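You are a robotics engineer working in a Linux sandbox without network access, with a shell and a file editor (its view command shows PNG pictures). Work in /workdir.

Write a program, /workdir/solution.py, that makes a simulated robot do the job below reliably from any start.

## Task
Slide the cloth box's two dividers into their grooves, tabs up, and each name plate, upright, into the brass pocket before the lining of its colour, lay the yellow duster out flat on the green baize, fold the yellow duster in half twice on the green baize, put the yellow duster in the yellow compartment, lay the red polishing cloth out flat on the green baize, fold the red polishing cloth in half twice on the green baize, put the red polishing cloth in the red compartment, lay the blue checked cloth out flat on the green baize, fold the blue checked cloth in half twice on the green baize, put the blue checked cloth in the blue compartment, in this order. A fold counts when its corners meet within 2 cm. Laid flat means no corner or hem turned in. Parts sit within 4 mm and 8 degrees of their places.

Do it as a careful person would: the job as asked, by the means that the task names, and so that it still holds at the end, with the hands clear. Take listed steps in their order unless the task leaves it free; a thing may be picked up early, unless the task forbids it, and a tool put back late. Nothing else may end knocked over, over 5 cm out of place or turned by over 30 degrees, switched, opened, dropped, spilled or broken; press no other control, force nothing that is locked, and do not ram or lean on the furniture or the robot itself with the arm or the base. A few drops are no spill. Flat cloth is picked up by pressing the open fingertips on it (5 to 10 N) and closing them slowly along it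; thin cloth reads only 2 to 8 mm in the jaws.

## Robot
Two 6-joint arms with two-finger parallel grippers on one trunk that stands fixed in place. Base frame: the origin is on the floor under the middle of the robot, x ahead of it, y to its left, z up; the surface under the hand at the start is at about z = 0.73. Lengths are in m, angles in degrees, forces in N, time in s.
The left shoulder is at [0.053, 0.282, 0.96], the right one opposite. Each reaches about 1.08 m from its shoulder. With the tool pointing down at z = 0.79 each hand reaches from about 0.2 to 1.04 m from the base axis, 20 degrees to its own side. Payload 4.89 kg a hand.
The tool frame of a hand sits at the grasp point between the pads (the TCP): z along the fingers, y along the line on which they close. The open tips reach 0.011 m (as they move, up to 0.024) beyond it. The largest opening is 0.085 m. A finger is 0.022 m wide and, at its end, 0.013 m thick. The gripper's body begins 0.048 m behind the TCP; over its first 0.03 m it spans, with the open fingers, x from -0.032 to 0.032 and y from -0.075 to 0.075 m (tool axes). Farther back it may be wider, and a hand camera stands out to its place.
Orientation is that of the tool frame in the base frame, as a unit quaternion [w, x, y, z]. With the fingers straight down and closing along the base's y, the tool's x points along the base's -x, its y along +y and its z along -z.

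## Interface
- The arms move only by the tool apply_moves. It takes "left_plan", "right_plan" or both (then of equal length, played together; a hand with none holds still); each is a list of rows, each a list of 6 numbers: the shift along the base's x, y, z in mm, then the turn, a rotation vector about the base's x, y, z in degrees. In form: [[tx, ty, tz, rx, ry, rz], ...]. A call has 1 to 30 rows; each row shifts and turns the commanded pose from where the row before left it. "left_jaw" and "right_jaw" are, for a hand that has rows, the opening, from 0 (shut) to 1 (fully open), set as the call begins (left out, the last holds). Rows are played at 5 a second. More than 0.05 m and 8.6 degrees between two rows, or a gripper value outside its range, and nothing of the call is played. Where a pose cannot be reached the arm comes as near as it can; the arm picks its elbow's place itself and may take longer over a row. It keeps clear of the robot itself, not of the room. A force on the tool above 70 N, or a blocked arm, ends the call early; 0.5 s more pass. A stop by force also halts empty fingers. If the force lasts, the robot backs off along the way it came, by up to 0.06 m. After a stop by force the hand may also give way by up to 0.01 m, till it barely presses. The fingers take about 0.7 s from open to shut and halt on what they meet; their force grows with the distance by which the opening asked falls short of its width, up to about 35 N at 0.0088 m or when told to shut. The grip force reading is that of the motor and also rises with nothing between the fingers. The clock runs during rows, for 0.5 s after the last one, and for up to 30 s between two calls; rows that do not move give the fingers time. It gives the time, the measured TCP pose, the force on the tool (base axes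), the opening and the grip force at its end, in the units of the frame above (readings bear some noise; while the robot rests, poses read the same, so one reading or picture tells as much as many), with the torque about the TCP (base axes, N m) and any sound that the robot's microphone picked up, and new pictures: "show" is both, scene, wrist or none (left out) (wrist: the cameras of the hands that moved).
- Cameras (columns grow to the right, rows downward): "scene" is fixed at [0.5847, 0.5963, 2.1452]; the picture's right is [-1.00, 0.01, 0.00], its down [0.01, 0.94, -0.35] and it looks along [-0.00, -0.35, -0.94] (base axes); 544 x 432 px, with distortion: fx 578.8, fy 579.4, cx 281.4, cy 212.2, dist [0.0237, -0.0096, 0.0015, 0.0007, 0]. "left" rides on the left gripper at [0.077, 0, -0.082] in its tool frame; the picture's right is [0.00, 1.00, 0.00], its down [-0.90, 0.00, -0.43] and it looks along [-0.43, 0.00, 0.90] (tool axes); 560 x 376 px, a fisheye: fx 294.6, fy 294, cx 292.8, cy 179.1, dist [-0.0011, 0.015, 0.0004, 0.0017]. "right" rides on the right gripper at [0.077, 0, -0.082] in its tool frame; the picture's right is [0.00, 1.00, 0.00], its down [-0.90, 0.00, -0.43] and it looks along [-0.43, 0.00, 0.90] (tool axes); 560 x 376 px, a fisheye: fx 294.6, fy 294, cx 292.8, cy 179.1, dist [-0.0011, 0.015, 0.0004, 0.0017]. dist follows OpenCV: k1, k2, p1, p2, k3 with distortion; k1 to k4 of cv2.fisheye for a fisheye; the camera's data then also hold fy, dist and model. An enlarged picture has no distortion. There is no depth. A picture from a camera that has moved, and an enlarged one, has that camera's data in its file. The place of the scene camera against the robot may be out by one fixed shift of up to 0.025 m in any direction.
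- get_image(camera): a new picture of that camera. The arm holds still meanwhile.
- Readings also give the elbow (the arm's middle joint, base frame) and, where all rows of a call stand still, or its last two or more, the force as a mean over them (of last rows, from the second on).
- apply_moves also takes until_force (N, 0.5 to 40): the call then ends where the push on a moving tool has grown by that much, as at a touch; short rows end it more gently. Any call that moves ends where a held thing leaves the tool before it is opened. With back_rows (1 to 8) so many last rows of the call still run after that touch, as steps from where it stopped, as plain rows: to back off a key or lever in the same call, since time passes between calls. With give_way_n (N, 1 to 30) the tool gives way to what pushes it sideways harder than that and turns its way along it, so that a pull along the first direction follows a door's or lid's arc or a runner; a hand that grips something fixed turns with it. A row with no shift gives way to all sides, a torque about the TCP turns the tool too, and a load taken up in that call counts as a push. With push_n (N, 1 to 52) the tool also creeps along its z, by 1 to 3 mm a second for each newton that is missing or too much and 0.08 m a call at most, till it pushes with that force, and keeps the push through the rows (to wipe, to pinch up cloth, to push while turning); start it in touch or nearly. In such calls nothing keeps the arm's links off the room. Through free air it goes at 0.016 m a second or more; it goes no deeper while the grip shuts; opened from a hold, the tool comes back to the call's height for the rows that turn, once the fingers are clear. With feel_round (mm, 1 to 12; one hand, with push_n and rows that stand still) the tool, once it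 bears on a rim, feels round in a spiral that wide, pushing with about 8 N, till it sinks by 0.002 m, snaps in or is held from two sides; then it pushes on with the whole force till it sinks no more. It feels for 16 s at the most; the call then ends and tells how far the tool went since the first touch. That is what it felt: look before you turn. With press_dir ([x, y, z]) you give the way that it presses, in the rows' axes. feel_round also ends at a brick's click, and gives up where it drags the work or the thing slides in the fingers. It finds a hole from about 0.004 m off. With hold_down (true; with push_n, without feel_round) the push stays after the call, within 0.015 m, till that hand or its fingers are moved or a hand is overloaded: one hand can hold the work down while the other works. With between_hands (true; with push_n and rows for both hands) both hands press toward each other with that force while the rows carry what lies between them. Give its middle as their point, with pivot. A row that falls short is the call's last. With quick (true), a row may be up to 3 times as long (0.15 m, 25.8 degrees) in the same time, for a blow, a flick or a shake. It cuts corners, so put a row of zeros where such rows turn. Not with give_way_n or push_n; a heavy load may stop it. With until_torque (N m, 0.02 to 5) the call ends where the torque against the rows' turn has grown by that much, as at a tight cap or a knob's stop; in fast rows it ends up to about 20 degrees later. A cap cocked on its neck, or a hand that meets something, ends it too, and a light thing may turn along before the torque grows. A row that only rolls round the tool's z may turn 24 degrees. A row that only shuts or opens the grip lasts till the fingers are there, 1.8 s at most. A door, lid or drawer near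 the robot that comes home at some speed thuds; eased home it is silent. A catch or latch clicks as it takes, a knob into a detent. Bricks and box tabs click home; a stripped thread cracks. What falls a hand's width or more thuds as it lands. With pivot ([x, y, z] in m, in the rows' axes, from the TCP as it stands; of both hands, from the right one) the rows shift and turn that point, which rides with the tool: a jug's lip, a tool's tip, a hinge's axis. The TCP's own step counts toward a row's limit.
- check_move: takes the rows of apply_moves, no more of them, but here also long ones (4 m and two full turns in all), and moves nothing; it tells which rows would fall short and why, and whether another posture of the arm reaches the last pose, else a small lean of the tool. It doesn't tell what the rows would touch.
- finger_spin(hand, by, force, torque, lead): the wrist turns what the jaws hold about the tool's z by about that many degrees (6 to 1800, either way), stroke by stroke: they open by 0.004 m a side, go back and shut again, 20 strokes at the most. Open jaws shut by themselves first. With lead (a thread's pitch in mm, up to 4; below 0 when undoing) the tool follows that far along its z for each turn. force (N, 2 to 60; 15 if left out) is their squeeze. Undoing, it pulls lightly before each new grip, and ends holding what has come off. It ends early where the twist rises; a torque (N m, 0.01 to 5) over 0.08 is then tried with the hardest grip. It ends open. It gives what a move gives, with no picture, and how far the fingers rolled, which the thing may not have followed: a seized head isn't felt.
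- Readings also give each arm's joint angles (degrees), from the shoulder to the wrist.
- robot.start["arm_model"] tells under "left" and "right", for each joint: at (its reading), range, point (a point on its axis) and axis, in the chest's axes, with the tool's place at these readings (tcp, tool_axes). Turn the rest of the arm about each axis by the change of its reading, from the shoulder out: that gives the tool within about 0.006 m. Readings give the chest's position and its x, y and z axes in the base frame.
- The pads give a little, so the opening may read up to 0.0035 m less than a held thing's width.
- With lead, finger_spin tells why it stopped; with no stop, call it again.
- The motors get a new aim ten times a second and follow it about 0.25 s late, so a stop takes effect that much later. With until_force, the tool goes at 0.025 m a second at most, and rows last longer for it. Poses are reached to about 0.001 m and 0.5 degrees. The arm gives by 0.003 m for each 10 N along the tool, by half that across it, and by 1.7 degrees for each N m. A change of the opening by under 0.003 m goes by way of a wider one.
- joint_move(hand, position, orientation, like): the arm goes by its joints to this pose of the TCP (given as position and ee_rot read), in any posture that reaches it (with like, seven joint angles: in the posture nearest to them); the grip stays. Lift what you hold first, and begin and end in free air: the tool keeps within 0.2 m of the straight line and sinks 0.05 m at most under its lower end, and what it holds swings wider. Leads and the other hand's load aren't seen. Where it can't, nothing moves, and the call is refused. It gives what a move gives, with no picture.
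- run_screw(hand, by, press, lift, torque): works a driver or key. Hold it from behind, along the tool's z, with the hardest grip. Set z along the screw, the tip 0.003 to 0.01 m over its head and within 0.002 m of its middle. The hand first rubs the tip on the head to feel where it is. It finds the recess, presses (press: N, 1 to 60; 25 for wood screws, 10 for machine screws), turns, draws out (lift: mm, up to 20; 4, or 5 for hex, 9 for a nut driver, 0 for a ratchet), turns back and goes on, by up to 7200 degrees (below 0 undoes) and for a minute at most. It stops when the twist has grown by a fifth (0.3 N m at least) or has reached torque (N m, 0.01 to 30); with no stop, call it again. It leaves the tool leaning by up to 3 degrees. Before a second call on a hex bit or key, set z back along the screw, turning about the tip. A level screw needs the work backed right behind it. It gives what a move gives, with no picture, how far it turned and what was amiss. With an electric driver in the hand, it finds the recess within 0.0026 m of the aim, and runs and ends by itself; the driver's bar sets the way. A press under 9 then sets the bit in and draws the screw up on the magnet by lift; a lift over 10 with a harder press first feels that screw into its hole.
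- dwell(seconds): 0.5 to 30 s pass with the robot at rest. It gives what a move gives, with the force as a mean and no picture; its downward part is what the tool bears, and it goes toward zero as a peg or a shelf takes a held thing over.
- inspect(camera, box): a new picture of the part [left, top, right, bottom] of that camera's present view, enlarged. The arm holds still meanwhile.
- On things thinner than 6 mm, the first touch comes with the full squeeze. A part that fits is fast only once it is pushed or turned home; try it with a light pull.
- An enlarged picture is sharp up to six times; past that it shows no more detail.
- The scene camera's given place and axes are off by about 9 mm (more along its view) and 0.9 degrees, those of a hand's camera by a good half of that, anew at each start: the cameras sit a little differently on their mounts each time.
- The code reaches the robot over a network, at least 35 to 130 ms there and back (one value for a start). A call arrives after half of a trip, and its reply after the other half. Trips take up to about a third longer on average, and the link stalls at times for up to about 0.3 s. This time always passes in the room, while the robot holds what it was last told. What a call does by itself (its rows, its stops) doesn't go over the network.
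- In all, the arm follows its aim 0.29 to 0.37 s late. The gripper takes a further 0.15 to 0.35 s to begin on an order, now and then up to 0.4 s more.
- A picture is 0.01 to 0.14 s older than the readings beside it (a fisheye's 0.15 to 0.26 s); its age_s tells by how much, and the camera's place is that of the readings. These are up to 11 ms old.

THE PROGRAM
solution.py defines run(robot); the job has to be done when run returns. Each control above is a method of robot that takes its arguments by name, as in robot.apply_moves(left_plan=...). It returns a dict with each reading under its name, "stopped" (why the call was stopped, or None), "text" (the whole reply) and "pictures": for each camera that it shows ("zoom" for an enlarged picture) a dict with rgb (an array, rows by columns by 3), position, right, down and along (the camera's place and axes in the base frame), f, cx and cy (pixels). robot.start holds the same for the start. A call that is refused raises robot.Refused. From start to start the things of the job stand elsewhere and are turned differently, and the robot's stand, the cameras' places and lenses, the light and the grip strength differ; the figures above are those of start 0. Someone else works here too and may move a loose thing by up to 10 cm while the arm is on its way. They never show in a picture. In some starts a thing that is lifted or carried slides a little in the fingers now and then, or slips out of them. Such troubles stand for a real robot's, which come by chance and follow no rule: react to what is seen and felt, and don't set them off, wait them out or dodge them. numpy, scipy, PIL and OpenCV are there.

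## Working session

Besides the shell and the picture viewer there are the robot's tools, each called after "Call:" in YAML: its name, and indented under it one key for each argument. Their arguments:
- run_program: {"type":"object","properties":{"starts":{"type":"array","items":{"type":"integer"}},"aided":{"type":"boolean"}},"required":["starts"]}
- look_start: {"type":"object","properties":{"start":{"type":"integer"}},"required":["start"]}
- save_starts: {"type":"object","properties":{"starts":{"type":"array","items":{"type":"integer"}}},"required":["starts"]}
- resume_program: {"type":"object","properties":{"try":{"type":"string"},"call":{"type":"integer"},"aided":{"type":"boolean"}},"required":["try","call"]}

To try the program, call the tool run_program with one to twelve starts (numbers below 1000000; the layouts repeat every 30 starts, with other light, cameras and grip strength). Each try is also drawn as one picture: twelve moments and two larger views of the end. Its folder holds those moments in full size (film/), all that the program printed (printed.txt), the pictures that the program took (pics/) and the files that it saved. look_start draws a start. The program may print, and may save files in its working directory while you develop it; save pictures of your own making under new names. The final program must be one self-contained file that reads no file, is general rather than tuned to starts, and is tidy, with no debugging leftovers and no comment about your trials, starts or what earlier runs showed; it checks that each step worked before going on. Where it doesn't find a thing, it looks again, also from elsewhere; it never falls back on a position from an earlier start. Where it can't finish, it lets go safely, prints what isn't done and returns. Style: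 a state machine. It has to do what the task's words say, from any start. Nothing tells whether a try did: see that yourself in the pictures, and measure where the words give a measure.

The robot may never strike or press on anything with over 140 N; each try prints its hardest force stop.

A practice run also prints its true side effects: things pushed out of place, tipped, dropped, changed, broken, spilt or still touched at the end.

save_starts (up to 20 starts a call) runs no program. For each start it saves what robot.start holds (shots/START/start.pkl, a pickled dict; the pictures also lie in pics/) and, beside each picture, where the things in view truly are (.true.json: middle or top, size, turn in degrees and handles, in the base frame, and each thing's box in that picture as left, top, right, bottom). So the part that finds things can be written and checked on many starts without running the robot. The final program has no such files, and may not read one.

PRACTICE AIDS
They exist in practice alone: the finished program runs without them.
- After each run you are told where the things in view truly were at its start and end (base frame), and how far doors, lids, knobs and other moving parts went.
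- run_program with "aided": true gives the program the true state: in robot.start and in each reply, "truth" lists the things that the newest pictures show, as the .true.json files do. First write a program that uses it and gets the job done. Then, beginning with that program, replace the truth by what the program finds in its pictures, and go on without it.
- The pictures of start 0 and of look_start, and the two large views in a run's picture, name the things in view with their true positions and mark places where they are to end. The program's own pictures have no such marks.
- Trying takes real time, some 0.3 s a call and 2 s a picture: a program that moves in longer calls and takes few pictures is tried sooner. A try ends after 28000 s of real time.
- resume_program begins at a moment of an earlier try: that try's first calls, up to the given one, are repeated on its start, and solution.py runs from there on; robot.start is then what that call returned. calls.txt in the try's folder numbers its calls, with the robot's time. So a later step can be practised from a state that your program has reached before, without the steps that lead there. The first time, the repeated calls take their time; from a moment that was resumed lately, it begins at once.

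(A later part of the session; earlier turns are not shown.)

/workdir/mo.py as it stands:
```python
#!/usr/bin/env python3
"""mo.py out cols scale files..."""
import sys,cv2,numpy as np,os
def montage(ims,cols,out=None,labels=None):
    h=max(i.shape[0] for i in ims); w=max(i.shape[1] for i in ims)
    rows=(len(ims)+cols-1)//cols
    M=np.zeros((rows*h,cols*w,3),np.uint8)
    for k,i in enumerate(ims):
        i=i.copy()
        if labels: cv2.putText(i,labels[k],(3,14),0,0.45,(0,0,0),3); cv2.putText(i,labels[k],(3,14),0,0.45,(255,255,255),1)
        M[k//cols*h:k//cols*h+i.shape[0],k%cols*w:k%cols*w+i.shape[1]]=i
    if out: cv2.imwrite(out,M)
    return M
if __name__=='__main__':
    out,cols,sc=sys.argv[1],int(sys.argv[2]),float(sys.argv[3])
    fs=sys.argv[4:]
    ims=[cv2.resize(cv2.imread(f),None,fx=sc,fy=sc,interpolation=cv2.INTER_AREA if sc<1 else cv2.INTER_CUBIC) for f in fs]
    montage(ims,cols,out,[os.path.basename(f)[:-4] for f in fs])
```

Call:
run_program:
  starts: [0,1,2,3,4,5,6,7,8,9,19,26]
  aided: true

```text
start 0: the program ran to its end; ended at 276 s after 247 calls; force stops 0; side effects: none; picture: runs/023_start0/film.png
truly, at the start (base frame, m): cloth box middle [0.885, -0.061, 0.755], turned -91.0 degrees; divider middle [0.816, -0.378, 0.768], turned -88.0 degrees; divider middle [0.818, -0.422, 0.768], turned -88.0 degrees; red name plate middle [0.58, -0.386, 0.766], turned -109.0 degrees; yellow name plate middle [0.625, -0.402, 0.766], turned -109.0 degrees; blue name plate middle [0.535, -0.37, 0.766], turned -109.0 degrees; yellow duster middle [0.57, 0.346, 0.747]; green baize top [0.618, 0.04, 0.73], turned -90.0 degrees; yellow compartment top [0.892, -0.061, 0.736], turned -91.0 degrees; red polishing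 cloth middle [0.835, 0.399, 0.746]; red compartment top [0.897, 0.115, 0.736], turned -91.0 degrees; blue checked cloth middle [0.592, -0.246, 0.744]; blue compartment top [0.888, -0.237, 0.736], turned -91.0 degrees; plate block middle [0.58, -0.386, 0.74], turned -109.0 degrees; slotted block middle [0.817, -0.4, 0.74], turned -88.0 degrees
truly, at the end (base frame, m): cloth box middle [0.885, -0.06, 0.755], turned -91.0 degrees; divider middle [0.816, -0.378, 0.768], turned -88.0 degrees; red name plate middle [0.795, 0.119, 0.769], turned -91.0 degrees; yellow name plate middle [0.623, -0.401, 0.766], turned -109.0 degrees; blue name plate middle [0.786, -0.234, 0.769], turned -91.0 degrees; yellow duster middle [0.57, 0.346, 0.747]; green baize top [0.618, 0.04, 0.73], turned -90.0 degrees; yellow compartment top [0.892, -0.061, 0.736], turned -91.0 degrees; red polishing cloth middle [0.835, 0.399, 0.746]; red compartment top [0.896, 0.115, 0.736], turned -91.0 degrees; blue checked cloth middle [0.592, -0.246, 0.744]; blue compartment top [0.888, -0.236, 0.736], turned -91.0 degrees
truly, parts that move: door lever turns from 0 (shut) to 40 (open) degrees: -0 at the start, -0 to -0 on the way, -0 at the end

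start 1: the program crashed; ended at 164 s after 195 calls; force stops 0; side effects: none; picture: runs/023_start1/film.png
truly, at the start (base frame, m): cloth box middle [0.886, -0.194, 0.755], turned -89.0 degrees; divider middle [0.829, -0.519, 0.768], turned -82.0 degrees; divider middle [0.836, -0.562, 0.768], turned -82.0 degrees; red name plate middle [0.58, -0.53, 0.766], turned -99.0 degrees; yellow name plate middle [0.628, -0.538, 0.766], turned -99.0 degrees; blue name plate middle [0.533, -0.523, 0.766], turned -99.0 degrees; yellow duster middle [0.6, 0.272, 0.746]; green baize top [0.618, -0.11, 0.73], turned -90.0 degrees; yellow compartment top [0.893, -0.193, 0.736], turned -89.0 degrees; red polishing cloth middle [0.848, 0.239, 0.747]; red compartment top [0.89, -0.017, 0.736], turned -89.0 degrees; blue checked cloth middle [0.639, -0.41, 0.754]; blue compartment top [0.896, -0.369, 0.736], turned -89.0 degrees; plate block middle [0.58, -0.53, 0.74], turned -99.0 degrees
truly, at the end (base frame, m): cloth box middle [0.886, -0.194, 0.755], turned -89.0 degrees; divider middle [0.829, -0.519, 0.768], turned -82.0 degrees; divider middle [0.836, -0.562, 0.768], turned -82.0 degrees; red name plate middle [0.58, -0.53, 0.766], turned -99.0 degrees; yellow name plate middle [0.628, -0.538, 0.766], turned -99.0 degrees; blue name plate middle [0.533, -0.523, 0.766], turned -99.0 degrees; yellow duster middle [0.6, 0.272, 0.746]; green baize top [0.618, -0.11, 0.73], turned -90.0 degrees; yellow compartment top [0.893, -0.193, 0.736], turned -89.0 degrees; red polishing cloth middle [0.848, 0.239, 0.747]; red compartment top [0.89, -0.017, 0.736], turned -89.0 degrees; blue checked cloth middle [0.639, -0.41, 0.754]; blue compartment top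 [0.896, -0.369, 0.736], turned -89.0 degrees; slotted block middle [0.832, -0.541, 0.74], turned -82.0 degrees; plate block middle [0.58, -0.53, 0.74], turned -99.0 degrees
truly, parts that move: door lever turns from 0 (shut) to 40 (open) degrees: -0 at the start, -0 to -0 on the way, -0 at the end
Traceback (most recent call last):
  File "solution.py", line 1845, in run
    f=Fitter(body,table,box,part); place=b.place*b.parts[part]
                                                 ~~~~~~~^^^^^^
KeyError: <<run_path>.Part object at 0x7f9531c410f0>

start 2: the program ran to its end; ended at 247 s after 229 calls; force stops 0; side effects: none; picture: runs/023_start2/film.png
truly, at the start (base frame, m): cloth box middle [0.83, -0.139, 0.755], turned -88.0 degrees; divider middle [0.765, -0.483, 0.768], turned -87.0 degrees; divider middle [0.767, -0.527, 0.768], turned -87.0 degrees; red name plate middle [0.522, -0.473, 0.766], turned -104.0 degrees; yellow name plate middle [0.568, -0.485, 0.766], turned -104.0 degrees; blue name plate middle [0.475, -0.462, 0.766], turned -104.0 degrees; yellow duster middle [0.49, 0.344, 0.746]; green baize top [0.568, -0.06, 0.73], turned -90.0 degrees; yellow compartment top [0.837, -0.139, 0.736], turned -88.0 degrees; red polishing cloth middle [0.8, 0.322, 0.746]; red compartment top [0.83, 0.037, 0.736], turned -88.0 degrees; blue checked cloth middle [0.563, -0.331, 0.746]; blue compartment top [0.845, -0.315, 0.736], turned -88.0 degrees; plate block middle [0.522, -0.473, 0.74], turned -104.0 degrees; slotted block middle [0.766, -0.505, 0.74], turned -87.0 degrees
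truly, at the end (base frame, m): cloth box middle [0.83, -0.139, 0.755], turned -87.0 degrees; divider middle [0.765, -0.483, 0.768], turned -87.0 degrees; divider middle [0.767, -0.527, 0.768], turned -87.0 degrees; red name plate middle [0.728, 0.032, 0.769], turned 93.0 degrees; yellow name plate middle [0.735, -0.143, 0.769], turned 93.0 degrees; blue name plate middle [0.743, -0.319, 0.769], turned -87.0 degrees; yellow duster middle [0.49, 0.344, 0.746]; green baize top [0.568, -0.06, 0.73], turned -90.0 degrees; yellow compartment top [0.837, -0.139, 0.736], turned -87.0 degrees; red polishing cloth middle [0.8, 0.322, 0.746]; red compartment top [0.829, 0.037, 0.736], turned -87.0 degrees; blue checked cloth middle [0.563, -0.331, 0.746]; blue compartment top [0.845, -0.315, 0.736], turned -87.0 degrees
truly, parts that move: door lever turns from 0 (shut) to 40 (open) degrees: -0 at the start, -0 to -0 on the way, -0 at the end

start 3: the program ran to its end; ended at 242 s after 226 calls; force stops 0; side effects: none; picture: runs/023_start3/film.png
truly, at the start (base frame, m): cloth box middle [0.737, 0.276, 0.755], turned -90.0 degrees; divider middle [0.615, -0.05, 0.768], turned -96.0 degrees; divider middle [0.611, -0.094, 0.768], turned -96.0 degrees; red name plate middle [0.41, -0.113, 0.766], turned -92.0 degrees; yellow name plate middle [0.458, -0.114, 0.766], turned -92.0 degrees; blue name plate middle [0.362, -0.111, 0.766], turned -92.0 degrees; yellow duster middle [0.438, 0.699, 0.744]; green baize top [0.467, 0.34, 0.73], turned -90.0 degrees; yellow compartment top [0.744, 0.276, 0.736], turned -90.0 degrees; red polishing cloth middle [0.695, 0.666, 0.749]; red compartment top [0.745, 0.452, 0.736], turned -90.0 degrees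; blue checked cloth middle [0.478, 0.039, 0.749]; blue compartment top [0.744, 0.1, 0.736], turned -90.0 degrees; slotted block middle [0.613, -0.072, 0.74], turned -96.0 degrees; plate block middle [0.41, -0.113, 0.74], turned -92.0 degrees
truly, at the end (base frame, m): cloth box middle [0.737, 0.276, 0.755], turned -90.0 degrees; divider middle [0.742, 0.187, 0.769], turned -90.0 degrees; divider middle [0.612, -0.088, 0.768], turned -96.0 degrees; red name plate middle [0.41, -0.113, 0.766], turned -92.0 degrees; yellow name plate middle [0.458, -0.114, 0.766], turned -92.0 degrees; blue name plate middle [0.641, 0.1, 0.769], turned -90.0 degrees; yellow duster middle [0.438, 0.699, 0.744]; green baize top [0.467, 0.34, 0.73], turned -90.0 degrees; yellow compartment top [0.743, 0.276, 0.736], turned -90.0 degrees; red polishing cloth middle [0.695, 0.666, 0.749]; red compartment top [0.744, 0.452, 0.736], turned -90.0 degrees; blue checked cloth middle [0.478, 0.039, 0.749]; blue compartment top [0.742, 0.1, 0.736], turned -90.0 degrees; plate block middle [0.41, -0.113, 0.74], turned -92.0 degrees; slotted block middle [0.613, -0.07, 0.74], turned -96.0 degrees
truly, parts that move: door lever turns from 0 (shut) to 40 (open) degrees: -0 at the start, -0 to -0 on the way, -0 at the end

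start 4: the program crashed; ended at 94 s after 86 calls; force stops 0; side effects: none; picture: runs/023_start4/film.png
truly, at the start (base frame, m): cloth box middle [0.788, 0.026, 0.755], turned -91.0 degrees; divider middle [0.673, -0.308, 0.768], turned -101.0 degrees; divider middle [0.664, -0.351, 0.768], turned -101.0 degrees; red name plate middle [0.452, -0.309, 0.766], turned -79.0 degrees; yellow name plate middle [0.499, -0.3, 0.766], turned -79.0 degrees; blue name plate middle [0.405, -0.318, 0.766], turned -79.0 degrees; yellow duster middle [0.457, 0.5, 0.747]; green baize top [0.517, 0.09, 0.73], turned -90.0 degrees; yellow compartment top [0.794, 0.026, 0.736], turned -91.0 degrees; red polishing cloth middle [0.738, 0.412, 0.746]; red compartment top [0.796, 0.202, 0.736], turned -91.0 degrees; blue checked cloth middle [0.511, -0.19, 0.748]; blue compartment top [0.792, -0.15, 0.736], turned -91.0 degrees; slotted block middle [0.668, -0.33, 0.74], turned -101.0 degrees; plate block middle [0.452, -0.309, 0.74], turned -79.0 degrees
truly, at the end (base frame, m): cloth box middle [0.788, 0.026, 0.755], turned -91.0 degrees; divider middle [0.521, 0.174, 0.733], turned 76.0 degrees; divider middle [0.516, 0.21, 0.739], turned -90.0 degrees; red name plate middle [0.452, -0.309, 0.766], turned -79.0 degrees; yellow name plate middle [0.499, -0.3, 0.766], turned -79.0 degrees; blue name plate middle [0.405, -0.318, 0.766], turned -79.0 degrees; yellow duster middle [0.457, 0.5, 0.747]; green baize top [0.517, 0.09, 0.73], turned -90.0 degrees; yellow compartment top [0.794, 0.026, 0.736], turned -91.0 degrees; red polishing cloth middle [0.738, 0.412, 0.746]; red compartment top [0.796, 0.202, 0.736], turned -91.0 degrees; blue checked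 cloth middle [0.511, -0.19, 0.748]; blue compartment top [0.792, -0.15, 0.736], turned -91.0 degrees; slotted block middle [0.668, -0.33, 0.74], turned -101.0 degrees; plate block middle [0.452, -0.309, 0.74], turned -79.0 degrees
truly, parts that move: door lever turns from 0 (shut) to 40 (open) degrees: -0 at the start, -0 to -0 on the way, -0 at the end
Traceback (most recent call last):
  File "solution.py", line 1845, in run
    f=Fitter(body,table,box,part); place=b.place*b.parts[part]
                                                 ~~~~~~~^^^^^^
KeyError: <<run_path>.Part object at 0x7ffbca7d8d60>

start 5: the program ran to its end; ended at 197 s after 247 calls; force stops 0; side effects: none; picture: runs/023_start5/film.png
truly, at the start (base frame, m): cloth box middle [0.784, -0.007, 0.755], turned -91.0 degrees; divider middle [0.705, -0.34, 0.768], turned -92.0 degrees; divider middle [0.703, -0.384, 0.768], turned -92.0 degrees; red name plate middle [0.499, -0.309, 0.766], turned -89.0 degrees; yellow name plate middle [0.547, -0.308, 0.766], turned -89.0 degrees; blue name plate middle [0.451, -0.31, 0.766], turned -89.0 degrees; yellow duster middle [0.498, 0.48, 0.745]; green baize top [0.518, 0.09, 0.73], turned -90.0 degrees; yellow compartment top [0.791, -0.007, 0.736], turned -91.0 degrees; red polishing cloth middle [0.77, 0.473, 0.746]; red compartment top [0.795, 0.169, 0.736], turned -91.0 degrees; blue checked cloth middle [0.514, -0.196, 0.75]; blue compartment top [0.786, -0.183, 0.736], turned -91.0 degrees; plate block middle [0.499, -0.309, 0.74], turned -89.0 degrees; slotted block middle [0.704, -0.362, 0.74], turned -92.0 degrees; door lever middle [0.922, 0.811, 1.021], turned to -0.0 degrees (shut 0.0, open 40.0)
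truly, at the end (base frame, m): cloth box middle [0.784, -0.007, 0.755], turned -91.0 degrees; divider middle [0.705, -0.34, 0.768], turned -92.0 degrees; divider middle [0.703, -0.384, 0.768], turned -92.0 degrees; red name plate middle [0.499, -0.309, 0.766], turned -89.0 degrees; yellow name plate middle [0.547, -0.308, 0.766], turned -89.0 degrees; blue name plate middle [0.451, -0.31, 0.766], turned -89.0 degrees; yellow duster middle [0.498, 0.48, 0.745]; green baize top [0.518, 0.09, 0.73], turned -90.0 degrees; yellow compartment top [0.791, -0.007, 0.736], turned -91.0 degrees; red polishing cloth middle [0.77, 0.473, 0.746]; red compartment top [0.795, 0.169, 0.736], turned -91.0 degrees; blue checked cloth middle [0.514, -0.196, 0.75]; blue compartment top [0.786, -0.183, 0.736], turned -91.0 degrees
truly, parts that move: door lever turns from 0 (shut) to 40 (open) degrees: -0 at the start, -0 to -0 on the way, -0 at the end

start 6: the program ran to its end; ended at 225 s after 227 calls; force stops 0; side effects: none; picture: runs/023_start6/film.png
truly, at the start (base frame, m): cloth box middle [0.785, -0.162, 0.755], turned -90.0 degrees; divider middle [0.698, -0.485, 0.768], turned -84.0 degrees; divider middle [0.703, -0.529, 0.768], turned -84.0 degrees; red name plate middle [0.508, -0.443, 0.766], turned -92.0 degrees; yellow name plate middle [0.556, -0.444, 0.766], turned -92.0 degrees; blue name plate middle [0.462, -0.441, 0.766], turned -92.0 degrees; yellow duster middle [0.527, 0.243, 0.747]; green baize top [0.518, -0.06, 0.73], turned -90.0 degrees; yellow compartment top [0.792, -0.162, 0.736], turned -90.0 degrees; red polishing cloth middle [0.765, 0.269, 0.747]; red compartment top [0.794, 0.014, 0.736], turned -90.0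 degrees; blue checked cloth middle [0.52, -0.344, 0.753]; blue compartment top [0.791, -0.338, 0.736], turned -90.0 degrees; plate block middle [0.508, -0.443, 0.74], turned -92.0 degrees; slotted block middle [0.701, -0.507, 0.74], turned -84.0 degrees
truly, at the end (base frame, m): cloth box middle [0.786, -0.162, 0.755], turned -90.0 degrees; divider middle [0.698, -0.485, 0.768], turned -84.0 degrees; divider middle [0.703, -0.529, 0.768], turned -84.0 degrees; red name plate middle [0.508, -0.443, 0.766], turned -92.0 degrees; yellow name plate middle [0.556, -0.444, 0.766], turned -92.0 degrees; blue name plate middle [0.464, -0.439, 0.782], turned -92.0 degrees; yellow duster middle [0.527, 0.243, 0.747]; green baize top [0.518, -0.06, 0.73], turned -90.0 degrees; yellow compartment top [0.792, -0.162, 0.736], turned -90.0 degrees; red polishing cloth middle [0.765, 0.269, 0.747]; red compartment top [0.794, 0.014, 0.736], turned -90.0 degrees; blue checked cloth middle [0.52, -0.344, 0.752]; blue compartment top [0.791, -0.338, 0.736], turned -90.0 degrees
truly, parts that move: door lever turns from 0 (shut) to 40 (open) degrees: -0 at the start, -0 to -0 on the way, -0 at the end

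start 7: the program ran to its end; ended at 176 s after 178 calls; force stops 0; side effects: none; picture: runs/023_start7/film.png
truly, at the start (base frame, m): cloth box middle [0.906, -0.059, 0.755], turned 91.0 degrees; divider middle [0.808, -0.385, 0.768], turned -91.0 degrees; divider middle [0.808, -0.429, 0.768], turned -91.0 degrees; red name plate middle [0.608, -0.37, 0.766], turned -94.0 degrees; yellow name plate middle [0.656, -0.374, 0.766], turned -94.0 degrees; blue name plate middle [0.56, -0.367, 0.766], turned -94.0 degrees; yellow duster middle [0.623, 0.388, 0.745]; green baize top [0.667, 0.04, 0.73], turned -90.0 degrees; yellow compartment top [0.899, -0.059, 0.736], turned 91.0 degrees; red polishing cloth middle [0.91, 0.385, 0.747]; red compartment top [0.904, -0.235, 0.736], turned 91.0 degrees; blue checked cloth middle [0.654, -0.219, 0.747]; blue compartment top [0.895, 0.117, 0.736], turned 91.0 degrees; plate block middle [0.608, -0.37, 0.74], turned -94.0 degrees; slotted block middle [0.808, -0.407, 0.74], turned -91.0 degrees
truly, at the end (base frame, m): cloth box middle [0.906, -0.059, 0.755], turned 91.0 degrees; divider middle [0.808, -0.385, 0.768], turned -91.0 degrees; divider middle [0.808, -0.429, 0.768], turned -91.0 degrees; red name plate middle [0.698, 0.115, 0.732], turned -90.0 degrees; yellow name plate middle [1.001, -0.055, 0.778], turned -88.0 degrees; blue name plate middle [0.56, -0.366, 0.766], turned -93.0 degrees; yellow duster middle [0.623, 0.388, 0.745]; green baize top [0.667, 0.04, 0.73], turned -90.0 degrees; yellow compartment top [0.899, -0.059, 0.736], turned 91.0 degrees; red polishing cloth middle [0.91, 0.385, 0.747]; red compartment top [0.904, -0.235, 0.736], turned 91.0 degrees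; blue checked cloth middle [0.654, -0.219, 0.747]; blue compartment top [0.895, 0.117, 0.736], turned 91.0 degrees
truly, parts that move: door lever turns from 0 (shut) to 40 (open) degrees: -0 at the start, -0 to -0 on the way, -0 at the end

start 8: the program crashed; ended at 156 s after 175 calls; force stops 0; side effects: none; picture: runs/023_start8/film.png
truly, at the start (base frame, m): cloth box middle [0.783, 0.0, 0.755], turned -90.0 degrees; divider middle [0.656, -0.317, 0.768], turned -92.0 degrees; divider middle [0.654, -0.361, 0.768], turned -92.0 degrees; red name plate middle [0.458, -0.347, 0.766], turned -102.0 degrees; yellow name plate middle [0.505, -0.357, 0.766], turned -102.0 degrees; blue name plate middle [0.411, -0.337, 0.766], turned -102.0 degrees; yellow duster middle [0.481, 0.491, 0.748]; green baize top [0.518, 0.09, 0.73], turned -90.0 degrees; yellow compartment top [0.79, 0.0, 0.736], turned -90.0 degrees; red polishing cloth middle [0.741, 0.401, 0.746]; red compartment top [0.79, 0.176, 0.736], turned -90.0 degrees; blue checked cloth middle [0.541, -0.172, 0.748]; blue compartment top [0.79, -0.176, 0.736], turned -90.0 degrees; plate block middle [0.458, -0.347, 0.74], turned -102.0 degrees; slotted block middle [0.655, -0.339, 0.74], turned -92.0 degrees
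truly, at the end (base frame, m): cloth box middle [0.783, 0.0, 0.755], turned -90.0 degrees; divider middle [0.656, -0.317, 0.768], turned -92.0 degrees; divider middle [0.654, -0.361, 0.768], turned -92.0 degrees; red name plate middle [0.458, -0.347, 0.766], turned -102.0 degrees; yellow name plate middle [0.688, 0.0, 0.769], turned -90.0 degrees; blue name plate middle [0.411, -0.337, 0.766], turned -102.0 degrees; yellow duster middle [0.481, 0.491, 0.748]; green baize top [0.518, 0.09, 0.73], turned -90.0 degrees; yellow compartment top [0.79, 0.0, 0.736], turned -90.0 degrees; red polishing cloth middle [0.741, 0.401, 0.746]; red compartment top [0.79, 0.176, 0.736], turned -90.0 degrees; blue checked cloth middle [0.541, -0.172, 0.748]; blue compartment top [0.79, -0.176, 0.736], turned -90.0 degrees; plate block middle [0.458, -0.347, 0.74], turned -102.0 degrees; slotted block middle [0.655, -0.339, 0.74], turned -92.0 degrees
truly, parts that move: door lever turns from 0 (shut) to 40 (open) degrees: -0 at the start, -0 to -0 on the way, -0 at the end
Traceback (most recent call last):
  File "solution.py", line 1859, in run
    for v in box.locate(): dbg_image('end',v.rgb)
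             ~~~~~~~~~~^^
  File "solution.py", line 917, in locate
    views = self.table.close_views(self.place.p + 0.02 * UP, *self.viewing, hand)
  File "solution.py", line 843, in close_views
    self.send({OTHER[hand]: None, hand: pose}, jaws={hand: WIDEST}, rest=2)
    ~~~~~~~~~^^^^^^^^^^^^^^^^^^^^^^^^^^^^^^^^^^^^^^^^^^^^^^^^^^^^^^^^^^^^^^
  File "solution.py", line 752, in send
    body.hurry(paths, jaws=jaws, rest=rest)
    ~~~~~~~~~~^^^^^^^^^^^^^^^^^^^^^^^^^^^^^
  File "solution.py", line 600, in hurry
    self.travel(paths, step=0.08, swing=17.0, quick=True, **how)
    ~~~~~~~~~~~^^^^^^^^^^^^^^^^^^^^^^^^^^^^^^^^^^^^^^^^^^^^^^^^^
  File "solution.py", line 596, in travel
    raise Trouble(f"the {hand} hand did not get where it was sent")
<run_path>.Trouble: the right hand did not get where it was sent

start 9: the program ran to its end; ended at 230 s after 209 calls; force stops 0; side effects: none; picture: runs/023_start9/film.png
truly, at the start (base frame, m): cloth box middle [0.844, -0.056, 0.755], turned -90.0 degrees; divider middle [0.742, -0.369, 0.768], turned -92.0 degrees; divider middle [0.74, -0.412, 0.768], turned -92.0 degrees; red name plate middle [0.495, -0.38, 0.766], turned -99.0 degrees; yellow name plate middle [0.542, -0.387, 0.766], turned -99.0 degrees; blue name plate middle [0.447, -0.372, 0.766], turned -99.0 degrees; yellow duster middle [0.547, 0.398, 0.745]; green baize top [0.567, 0.04, 0.73], turned -90.0 degrees; yellow compartment top [0.851, -0.056, 0.736], turned -90.0 degrees; red polishing cloth middle [0.809, 0.426, 0.747]; red compartment top [0.85, 0.12, 0.736], turned -90.0 degrees; blue checked cloth middle [0.559, -0.237, 0.747]; blue compartment top [0.851, -0.232, 0.736], turned -90.0 degrees; plate block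 middle [0.495, -0.38, 0.74], turned -99.0 degrees; slotted block middle [0.741, -0.39, 0.74], turned -92.0 degrees
truly, at the end (base frame, m): cloth box middle [0.843, -0.055, 0.755], turned -90.0 degrees; divider middle [0.742, -0.369, 0.768], turned -92.0 degrees; divider middle [0.74, -0.412, 0.768], turned -92.0 degrees; red name plate middle [0.608, 0.058, 0.732], turned 14.0 degrees; yellow name plate middle [0.749, -0.054, 0.769], turned 90.0 degrees; blue name plate middle [0.747, -0.23, 0.769], turned 90.0 degrees; yellow duster middle [0.547, 0.398, 0.745]; green baize top [0.567, 0.04, 0.73], turned -90.0 degrees; yellow compartment top [0.85, -0.055, 0.736], turned -90.0 degrees; red polishing cloth middle [0.809, 0.426, 0.747]; red compartment top [0.85, 0.121, 0.736], turned -90.0 degrees; blue checked cloth middle [0.559, -0.237, 0.747]; blue compartment top [0.849, -0.231, 0.736], turned -90.0 degrees
truly, parts that move: door lever turns from 0 (shut) to 40 (open) degrees: -0 at the start, -0 to -0 on the way, -0 at the end

start 19: the program crashed; ended at 110 s after 100 calls; force stops 0; side effects: none; picture: runs/023_start19/film.png
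truly, at the start (base frame, m): cloth box middle [0.93, -0.136, 0.755], turned -89.0 degrees; divider middle [0.881, -0.455, 0.768], turned -97.0 degrees; divider middle [0.875, -0.498, 0.768], turned -97.0 degrees; red name plate middle [0.632, -0.492, 0.766], turned -68.0 degrees; yellow name plate middle [0.677, -0.474, 0.766], turned -68.0 degrees; blue name plate middle [0.588, -0.51, 0.766], turned -68.0 degrees; yellow duster middle [0.639, 0.279, 0.748]; green baize top [0.668, -0.06, 0.73], turned -90.0 degrees; yellow compartment top [0.937, -0.136, 0.736], turned -89.0 degrees; red polishing cloth middle [0.909, 0.285, 0.746]; red compartment top [0.934, 0.04, 0.736], turned -89.0 degrees; blue checked cloth middle [0.696, -0.344, 0.745]; blue compartment top [0.941, -0.312, 0.736], turned -89.0 degrees; plate block middle [0.632, -0.492, 0.74], turned -68.0 degrees; slotted block middle [0.878, -0.476, 0.74], turned -97.0 degrees
truly, at the end (base frame, m): cloth box middle [0.931, -0.135, 0.755], turned -89.0 degrees; divider middle [0.935, -0.046, 0.769], turned -89.0 degrees; divider middle [0.94, -0.222, 0.769], turned -89.0 degrees; red name plate middle [0.632, -0.492, 0.766], turned -68.0 degrees; yellow name plate middle [0.677, -0.474, 0.766], turned -68.0 degrees; blue name plate middle [0.588, -0.51, 0.766], turned -68.0 degrees; yellow duster middle [0.639, 0.279, 0.748]; green baize top [0.668, -0.06, 0.73], turned -90.0 degrees; yellow compartment top [0.937, -0.135, 0.736], turned -89.0 degrees; red polishing cloth middle [0.909, 0.285, 0.746]; red compartment top [0.934, 0.041, 0.736], turned -89.0 degrees; blue checked cloth middle [0.696, -0.344, 0.745]; blue compartment top [0.941, -0.311, 0.736], turned -89.0 degrees; slotted block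 middle [0.878, -0.479, 0.74], turned -97.0 degrees; plate block middle [0.632, -0.492, 0.74], turned -68.0 degrees
truly, parts that move: door lever turns from 0 (shut) to 40 (open) degrees: -0 at the start, -0 to -0 on the way, -0 at the end
Traceback (most recent call last):
  File "solution.py", line 1845, in run
    f=Fitter(body,table,box,part); place=b.place*b.parts[part]
                                                 ~~~~~~~^^^^^^
KeyError: <<run_path>.Part object at 0x7f1993bb2990>

start 26: the program ran to its end; ended at 265 s after 250 calls; force stops 0; side effects: none; picture: runs/023_start26/film.png
truly, at the start (base frame, m): cloth box middle [0.828, -0.334, 0.755], turned -93.0 degrees; divider middle [0.751, -0.679, 0.768], turned -93.0 degrees; divider middle [0.748, -0.723, 0.768], turned -93.0 degrees; red name plate middle [0.523, -0.661, 0.766], turned -62.0 degrees; yellow name plate middle [0.566, -0.639, 0.766], turned -62.0 degrees; blue name plate middle [0.481, -0.683, 0.766], turned -62.0 degrees; yellow duster middle [0.501, 0.082, 0.745]; green baize top [0.568, -0.26, 0.73], turned -90.0 degrees; yellow compartment top [0.835, -0.334, 0.736], turned -93.0 degrees; red polishing cloth middle [0.797, 0.087, 0.744]; red compartment top [0.844, -0.159, 0.736], turned -93.0 degrees; blue checked cloth middle [0.578, -0.532, 0.748]; blue compartment top [0.826, -0.51, 0.736], turned -93.0 degrees; plate block middle [0.523, -0.661, 0.74], turned -62.0 degrees; slotted block middle [0.75, -0.701, 0.74], turned -93.0 degrees
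truly, at the end (base frame, m): cloth box middle [0.828, -0.335, 0.755], turned -93.0 degrees; divider middle [0.751, -0.679, 0.768], turned -93.0 degrees; divider middle [0.748, -0.723, 0.768], turned -93.0 degrees; red name plate middle [0.692, -0.142, 0.732], turned 86.0 degrees; yellow name plate middle [0.566, -0.638, 0.766], turned -62.0 degrees; blue name plate middle [0.48, -0.684, 0.766], turned -62.0 degrees; yellow duster middle [0.501, 0.082, 0.745]; green baize top [0.568, -0.26, 0.73], turned -90.0 degrees; yellow compartment top [0.835, -0.336, 0.736], turned -93.0 degrees; red polishing cloth middle [0.797, 0.087, 0.744]; red compartment top [0.843, -0.16, 0.736], turned -93.0 degrees; blue checked cloth middle [0.578, -0.532, 0.748]; blue compartment top [0.826, -0.511, 0.736], turned -93.0 degrees
truly, parts that move: door lever turns from 0 (shut) to 40 (open) degrees: -0 at the start, -0 to -0 on the way, -0 at the end
```

```bash
cd /workdir; for s in 0 1 2 3 4 5 6 7 8 9 19 26; do echo "== $s"; grep -E "TROUBLE|SEATED|FAILED|inserted" runs/023_start$s/log.txt | cut -c1-150 | sed 's/ r[0-9]*\]/]/; s/name plate//'; done
```

```text
== 0
[c44 t49] TROUBLE divider 1 the slotted block was not found
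[c81 t86] TROUBLE divider 2 the slotted block was not found
[c118 t133] inserted yellow  0.020503680161210736 [0.02 0.04 0.41] [0.0004 0.0006 0.0205]
[c133 t152] inserted yellow  0.0205271392088876 [ 0.13 -0.05  0.57] [0.0002 0.0011 0.0205]
[c147 t171] inserted yellow  0.02060180693790392 [ 0.36 -0.16  0.42] [-0.0001  0.0001  0.0206]
[c149 t173] FAILED to seat
[c175 t212] inserted red  0.007955559151427094 [0.77 0.13 0.44] [ 0.0002 -0.0009  0.008 ]
[c190 t233] inserted red  0.00288749978205205 [ 1.53 -0.19  0.45] [0.     0.0006 0.0029]
[c192 t236] SEATED red  1
[c214 t269] inserted blue  0.0022844181550270015 [ 0.53 -0.06  0.07] [ 0.0003 -0.0001  0.0023]
[c216 t271] SEATED blue  0
== 1
[c44 t51] TROUBLE divider 1 the slotted block was not found
[c81 t90] TROUBLE divider 2 the slotted block was not found
[c110 t119] TROUBLE yellow  the plate block was not found
[c147 t157] TROUBLE red  the plate block was not found
== 2
[c44 t48] TROUBLE divider 1 the slotted block was not found
[c81 t85] TROUBLE divider 2 the slotted block was not found
[c118 t130] inserted yellow  0.002848342406932214 [ 1.01 -0.15  0.4 ] [0.0009 0.0005 0.0028]
[c120 t133] SEATED yellow  0
[c142 t165] inserted red  0.020254554488385423 [-0.26 -0.2   0.09] [-0.0002  0.0013  0.0203]
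[c157 t184] inserted red  0.02161046955324819 [0.15 0.11 0.49] [-0.0005 -0.0003  0.0216]
[c172 t204] inserted red  0.0029075718153627195 [ 1.62  0.85 -0.05] [ 0.0009 -0.0009  0.0029]
[c174 t206] SEATED red  2
[c196 t239] inserted blue  0.0012289206353192084 [-0.33  0.16  0.5 ] [ 0.0002 -0.0011  0.0012]
[c198 t242] SEATED blue  0
== 3
[c44 t51] TROUBLE divider 1 the slotted block was not found
[c99 t118] inserted divider 2 0.041732833250583745 [ 2.13 -0.27  0.24] [-0.0018  0.0003  0.0417]
[c113 t137] inserted divider 2 0.00011051661910999044 [ 0.35 -0.22  0.62] [-0.0002  0.0006  0.0001]
[c115 t140] SEATED divider 2 1
[c133 t161] TROUBLE yellow  the left hand did not get where it was sent
[c142 t174] TROUBLE red  the left hand did not get where it was sent
[c167 t212] inserted blue  0.005329380525037397 [ 0.37 -0.03 -0.03] [0.0001 0.0014 0.0053]
[c182 t235] inserted blue  0.002210446148851908 [0.15 0.04 0.63] [0.001  0.0009 0.0022]
[c184 t238] SEATED blue  1
== 4
[c23 t35] TROUBLE divider 1 the divider 1 was not made out in the hand
[c36 t57] TROUBLE divider 2 the right hand did not get where it was sent
[c65 t87] TROUBLE yellow  the plate block was not found
== 5
[c44 t49] TROUBLE divider 1 the slotted block was not found
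[c81 t86] TROUBLE divider 2 the slotted block was not found
[c114 t118] TROUBLE yellow  the plate block was not found
[c151 t154] TROUBLE red  the plate block was not found
[c188 t190] TROUBLE blue  the plate block was not found
== 6
[c40 t47] TROUBLE divider 1 the slotted block was not found
[c77 t88] TROUBLE divider 2 the slotted block was not found
[c98 t108] TROUBLE yellow  the plate block was not found
[c119 t128] TROUBLE red  the plate block was not found
[c150 t171] inserted blue  0.01648026177068973 [-1.58 -1.24  0.36] [-0.0009 -0.0001  0.0165]
[c165 t192] inserted blue  0.01892973529202502 [-0.11  0.07  0.08] [0.0004 0.0008 0.0189]
[c180 t212] inserted blue  0.018992963765326554 [ 0.1  -0.13  0.11] [0.0002 0.0001 0.019 ]
[c182 t214] FAILED to seat
== 7
[c44 t49] TROUBLE divider 1 the slotted block was not found
[c81 t88] TROUBLE divider 2 the slotted block was not found
[c112 t126] TROUBLE yellow  the box is not where it was
[c128 t149] TROUBLE red  the red name plate was not made out in the hand
[c140 t168] TROUBLE blue  the left hand did not get where it was sent
== 8
[c44 t48] TROUBLE divider 1 the slotted block was not found
[c81 t83] TROUBLE divider 2 the slotted block was not found
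[c118 t128] inserted yellow  0.0019176130638731692 [0.46 0.05 0.22] [0.0011 0.0007 0.0019]
[c120 t131] SEATED yellow  0
[c126 t140] TROUBLE red  the left hand did not get where it was sent
[c135 t153] TROUBLE blue  the left hand did not get where it was sent
== 9
[c44 t51] TROUBLE divider 1 the slotted block was not found
[c81 t91] TROUBLE divider 2 the slotted block was not found
[c118 t140] inserted yellow  0.001698638932454144 [ 0.57 -0.29  0.11] [-0.0001  0.0004  0.0017]
[c120 t142] SEATED yellow  0
[c135 t167] TROUBLE red  the right hand did not get where it was sent
[c160 t203] inserted blue  0.016865469790563914 [ 0.76 -1.81  0.97] [-0.0009  0.0014  0.0169]
[c175 t223] inserted blue  0.0021375007295953985 [ 1.28 -0.28  0.45] [-0.0004  0.0008  0.0021]
[c177 t226] SEATED blue  1
== 19
[c32 t44] inserted divider 1 -0.0006239624710224767 [-0.43 -1.81  3.86] [ 0.0002 -0.0006 -0.0006]
[c34 t47] SEATED divider 1 0
[c56 t79] inserted divider 2 -0.00033192813531135457 [-1.22 -0.81  4.32] [ 0.0012 -0.0006 -0.0003]
[c58 t82] SEATED divider 2 0
== 26
[c44 t53] TROUBLE divider 1 the slotted block was not found
[c81 t90] TROUBLE divider 2 the slotted block was not found
[c102 t108] TROUBLE yellow  the plate block was not found
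[c132 t148] inserted red  0.017357308734353705 [-0.16  0.32 -0.33] [0.0021 0.0008 0.0174]
[c146 t167] inserted red  0.017925573103473313 [ 0.43  0.   -0.37] [0.0007 0.0004 0.0179]
[c154 t179] TROUBLE red  the right hand did not get where it was sent
[c179 t214] inserted blue  0.0194857844804065 [ 0.16  0.16 -0.21] [-0.0008  0.0005  0.0195]
[c194 t234] inserted blue  0.019736046494239323 [ 0.04 -0.08 -0.14] [-0.0005  0.0006  0.0197]
[c208 t252] inserted blue  0.01948044976491503 [0.1  0.25 0.21] [-0.0002  0.001   0.0195]
[c210 t254] FAILED to seat
```

```bash
cd /workdir; python3 - <<'E'
import glob,cv2
from mo import montage
fs=[f for s in (0,1,2,3,4,5,6,7,8,9,19,26) for f in sorted(glob.glob(f'runs/023_start{s}/dbg/*gauge*'))]
print(len(fs))
fs=fs[::max(1,len(fs)//20)][:20]
montage([cv2.resize(cv2.imread(f),(400,300)) for f in fs],5,'v/a.png',[f.split('start')[1].replace('/dbg/',' ')[:8] for f in fs])
E
```

```text
34
```

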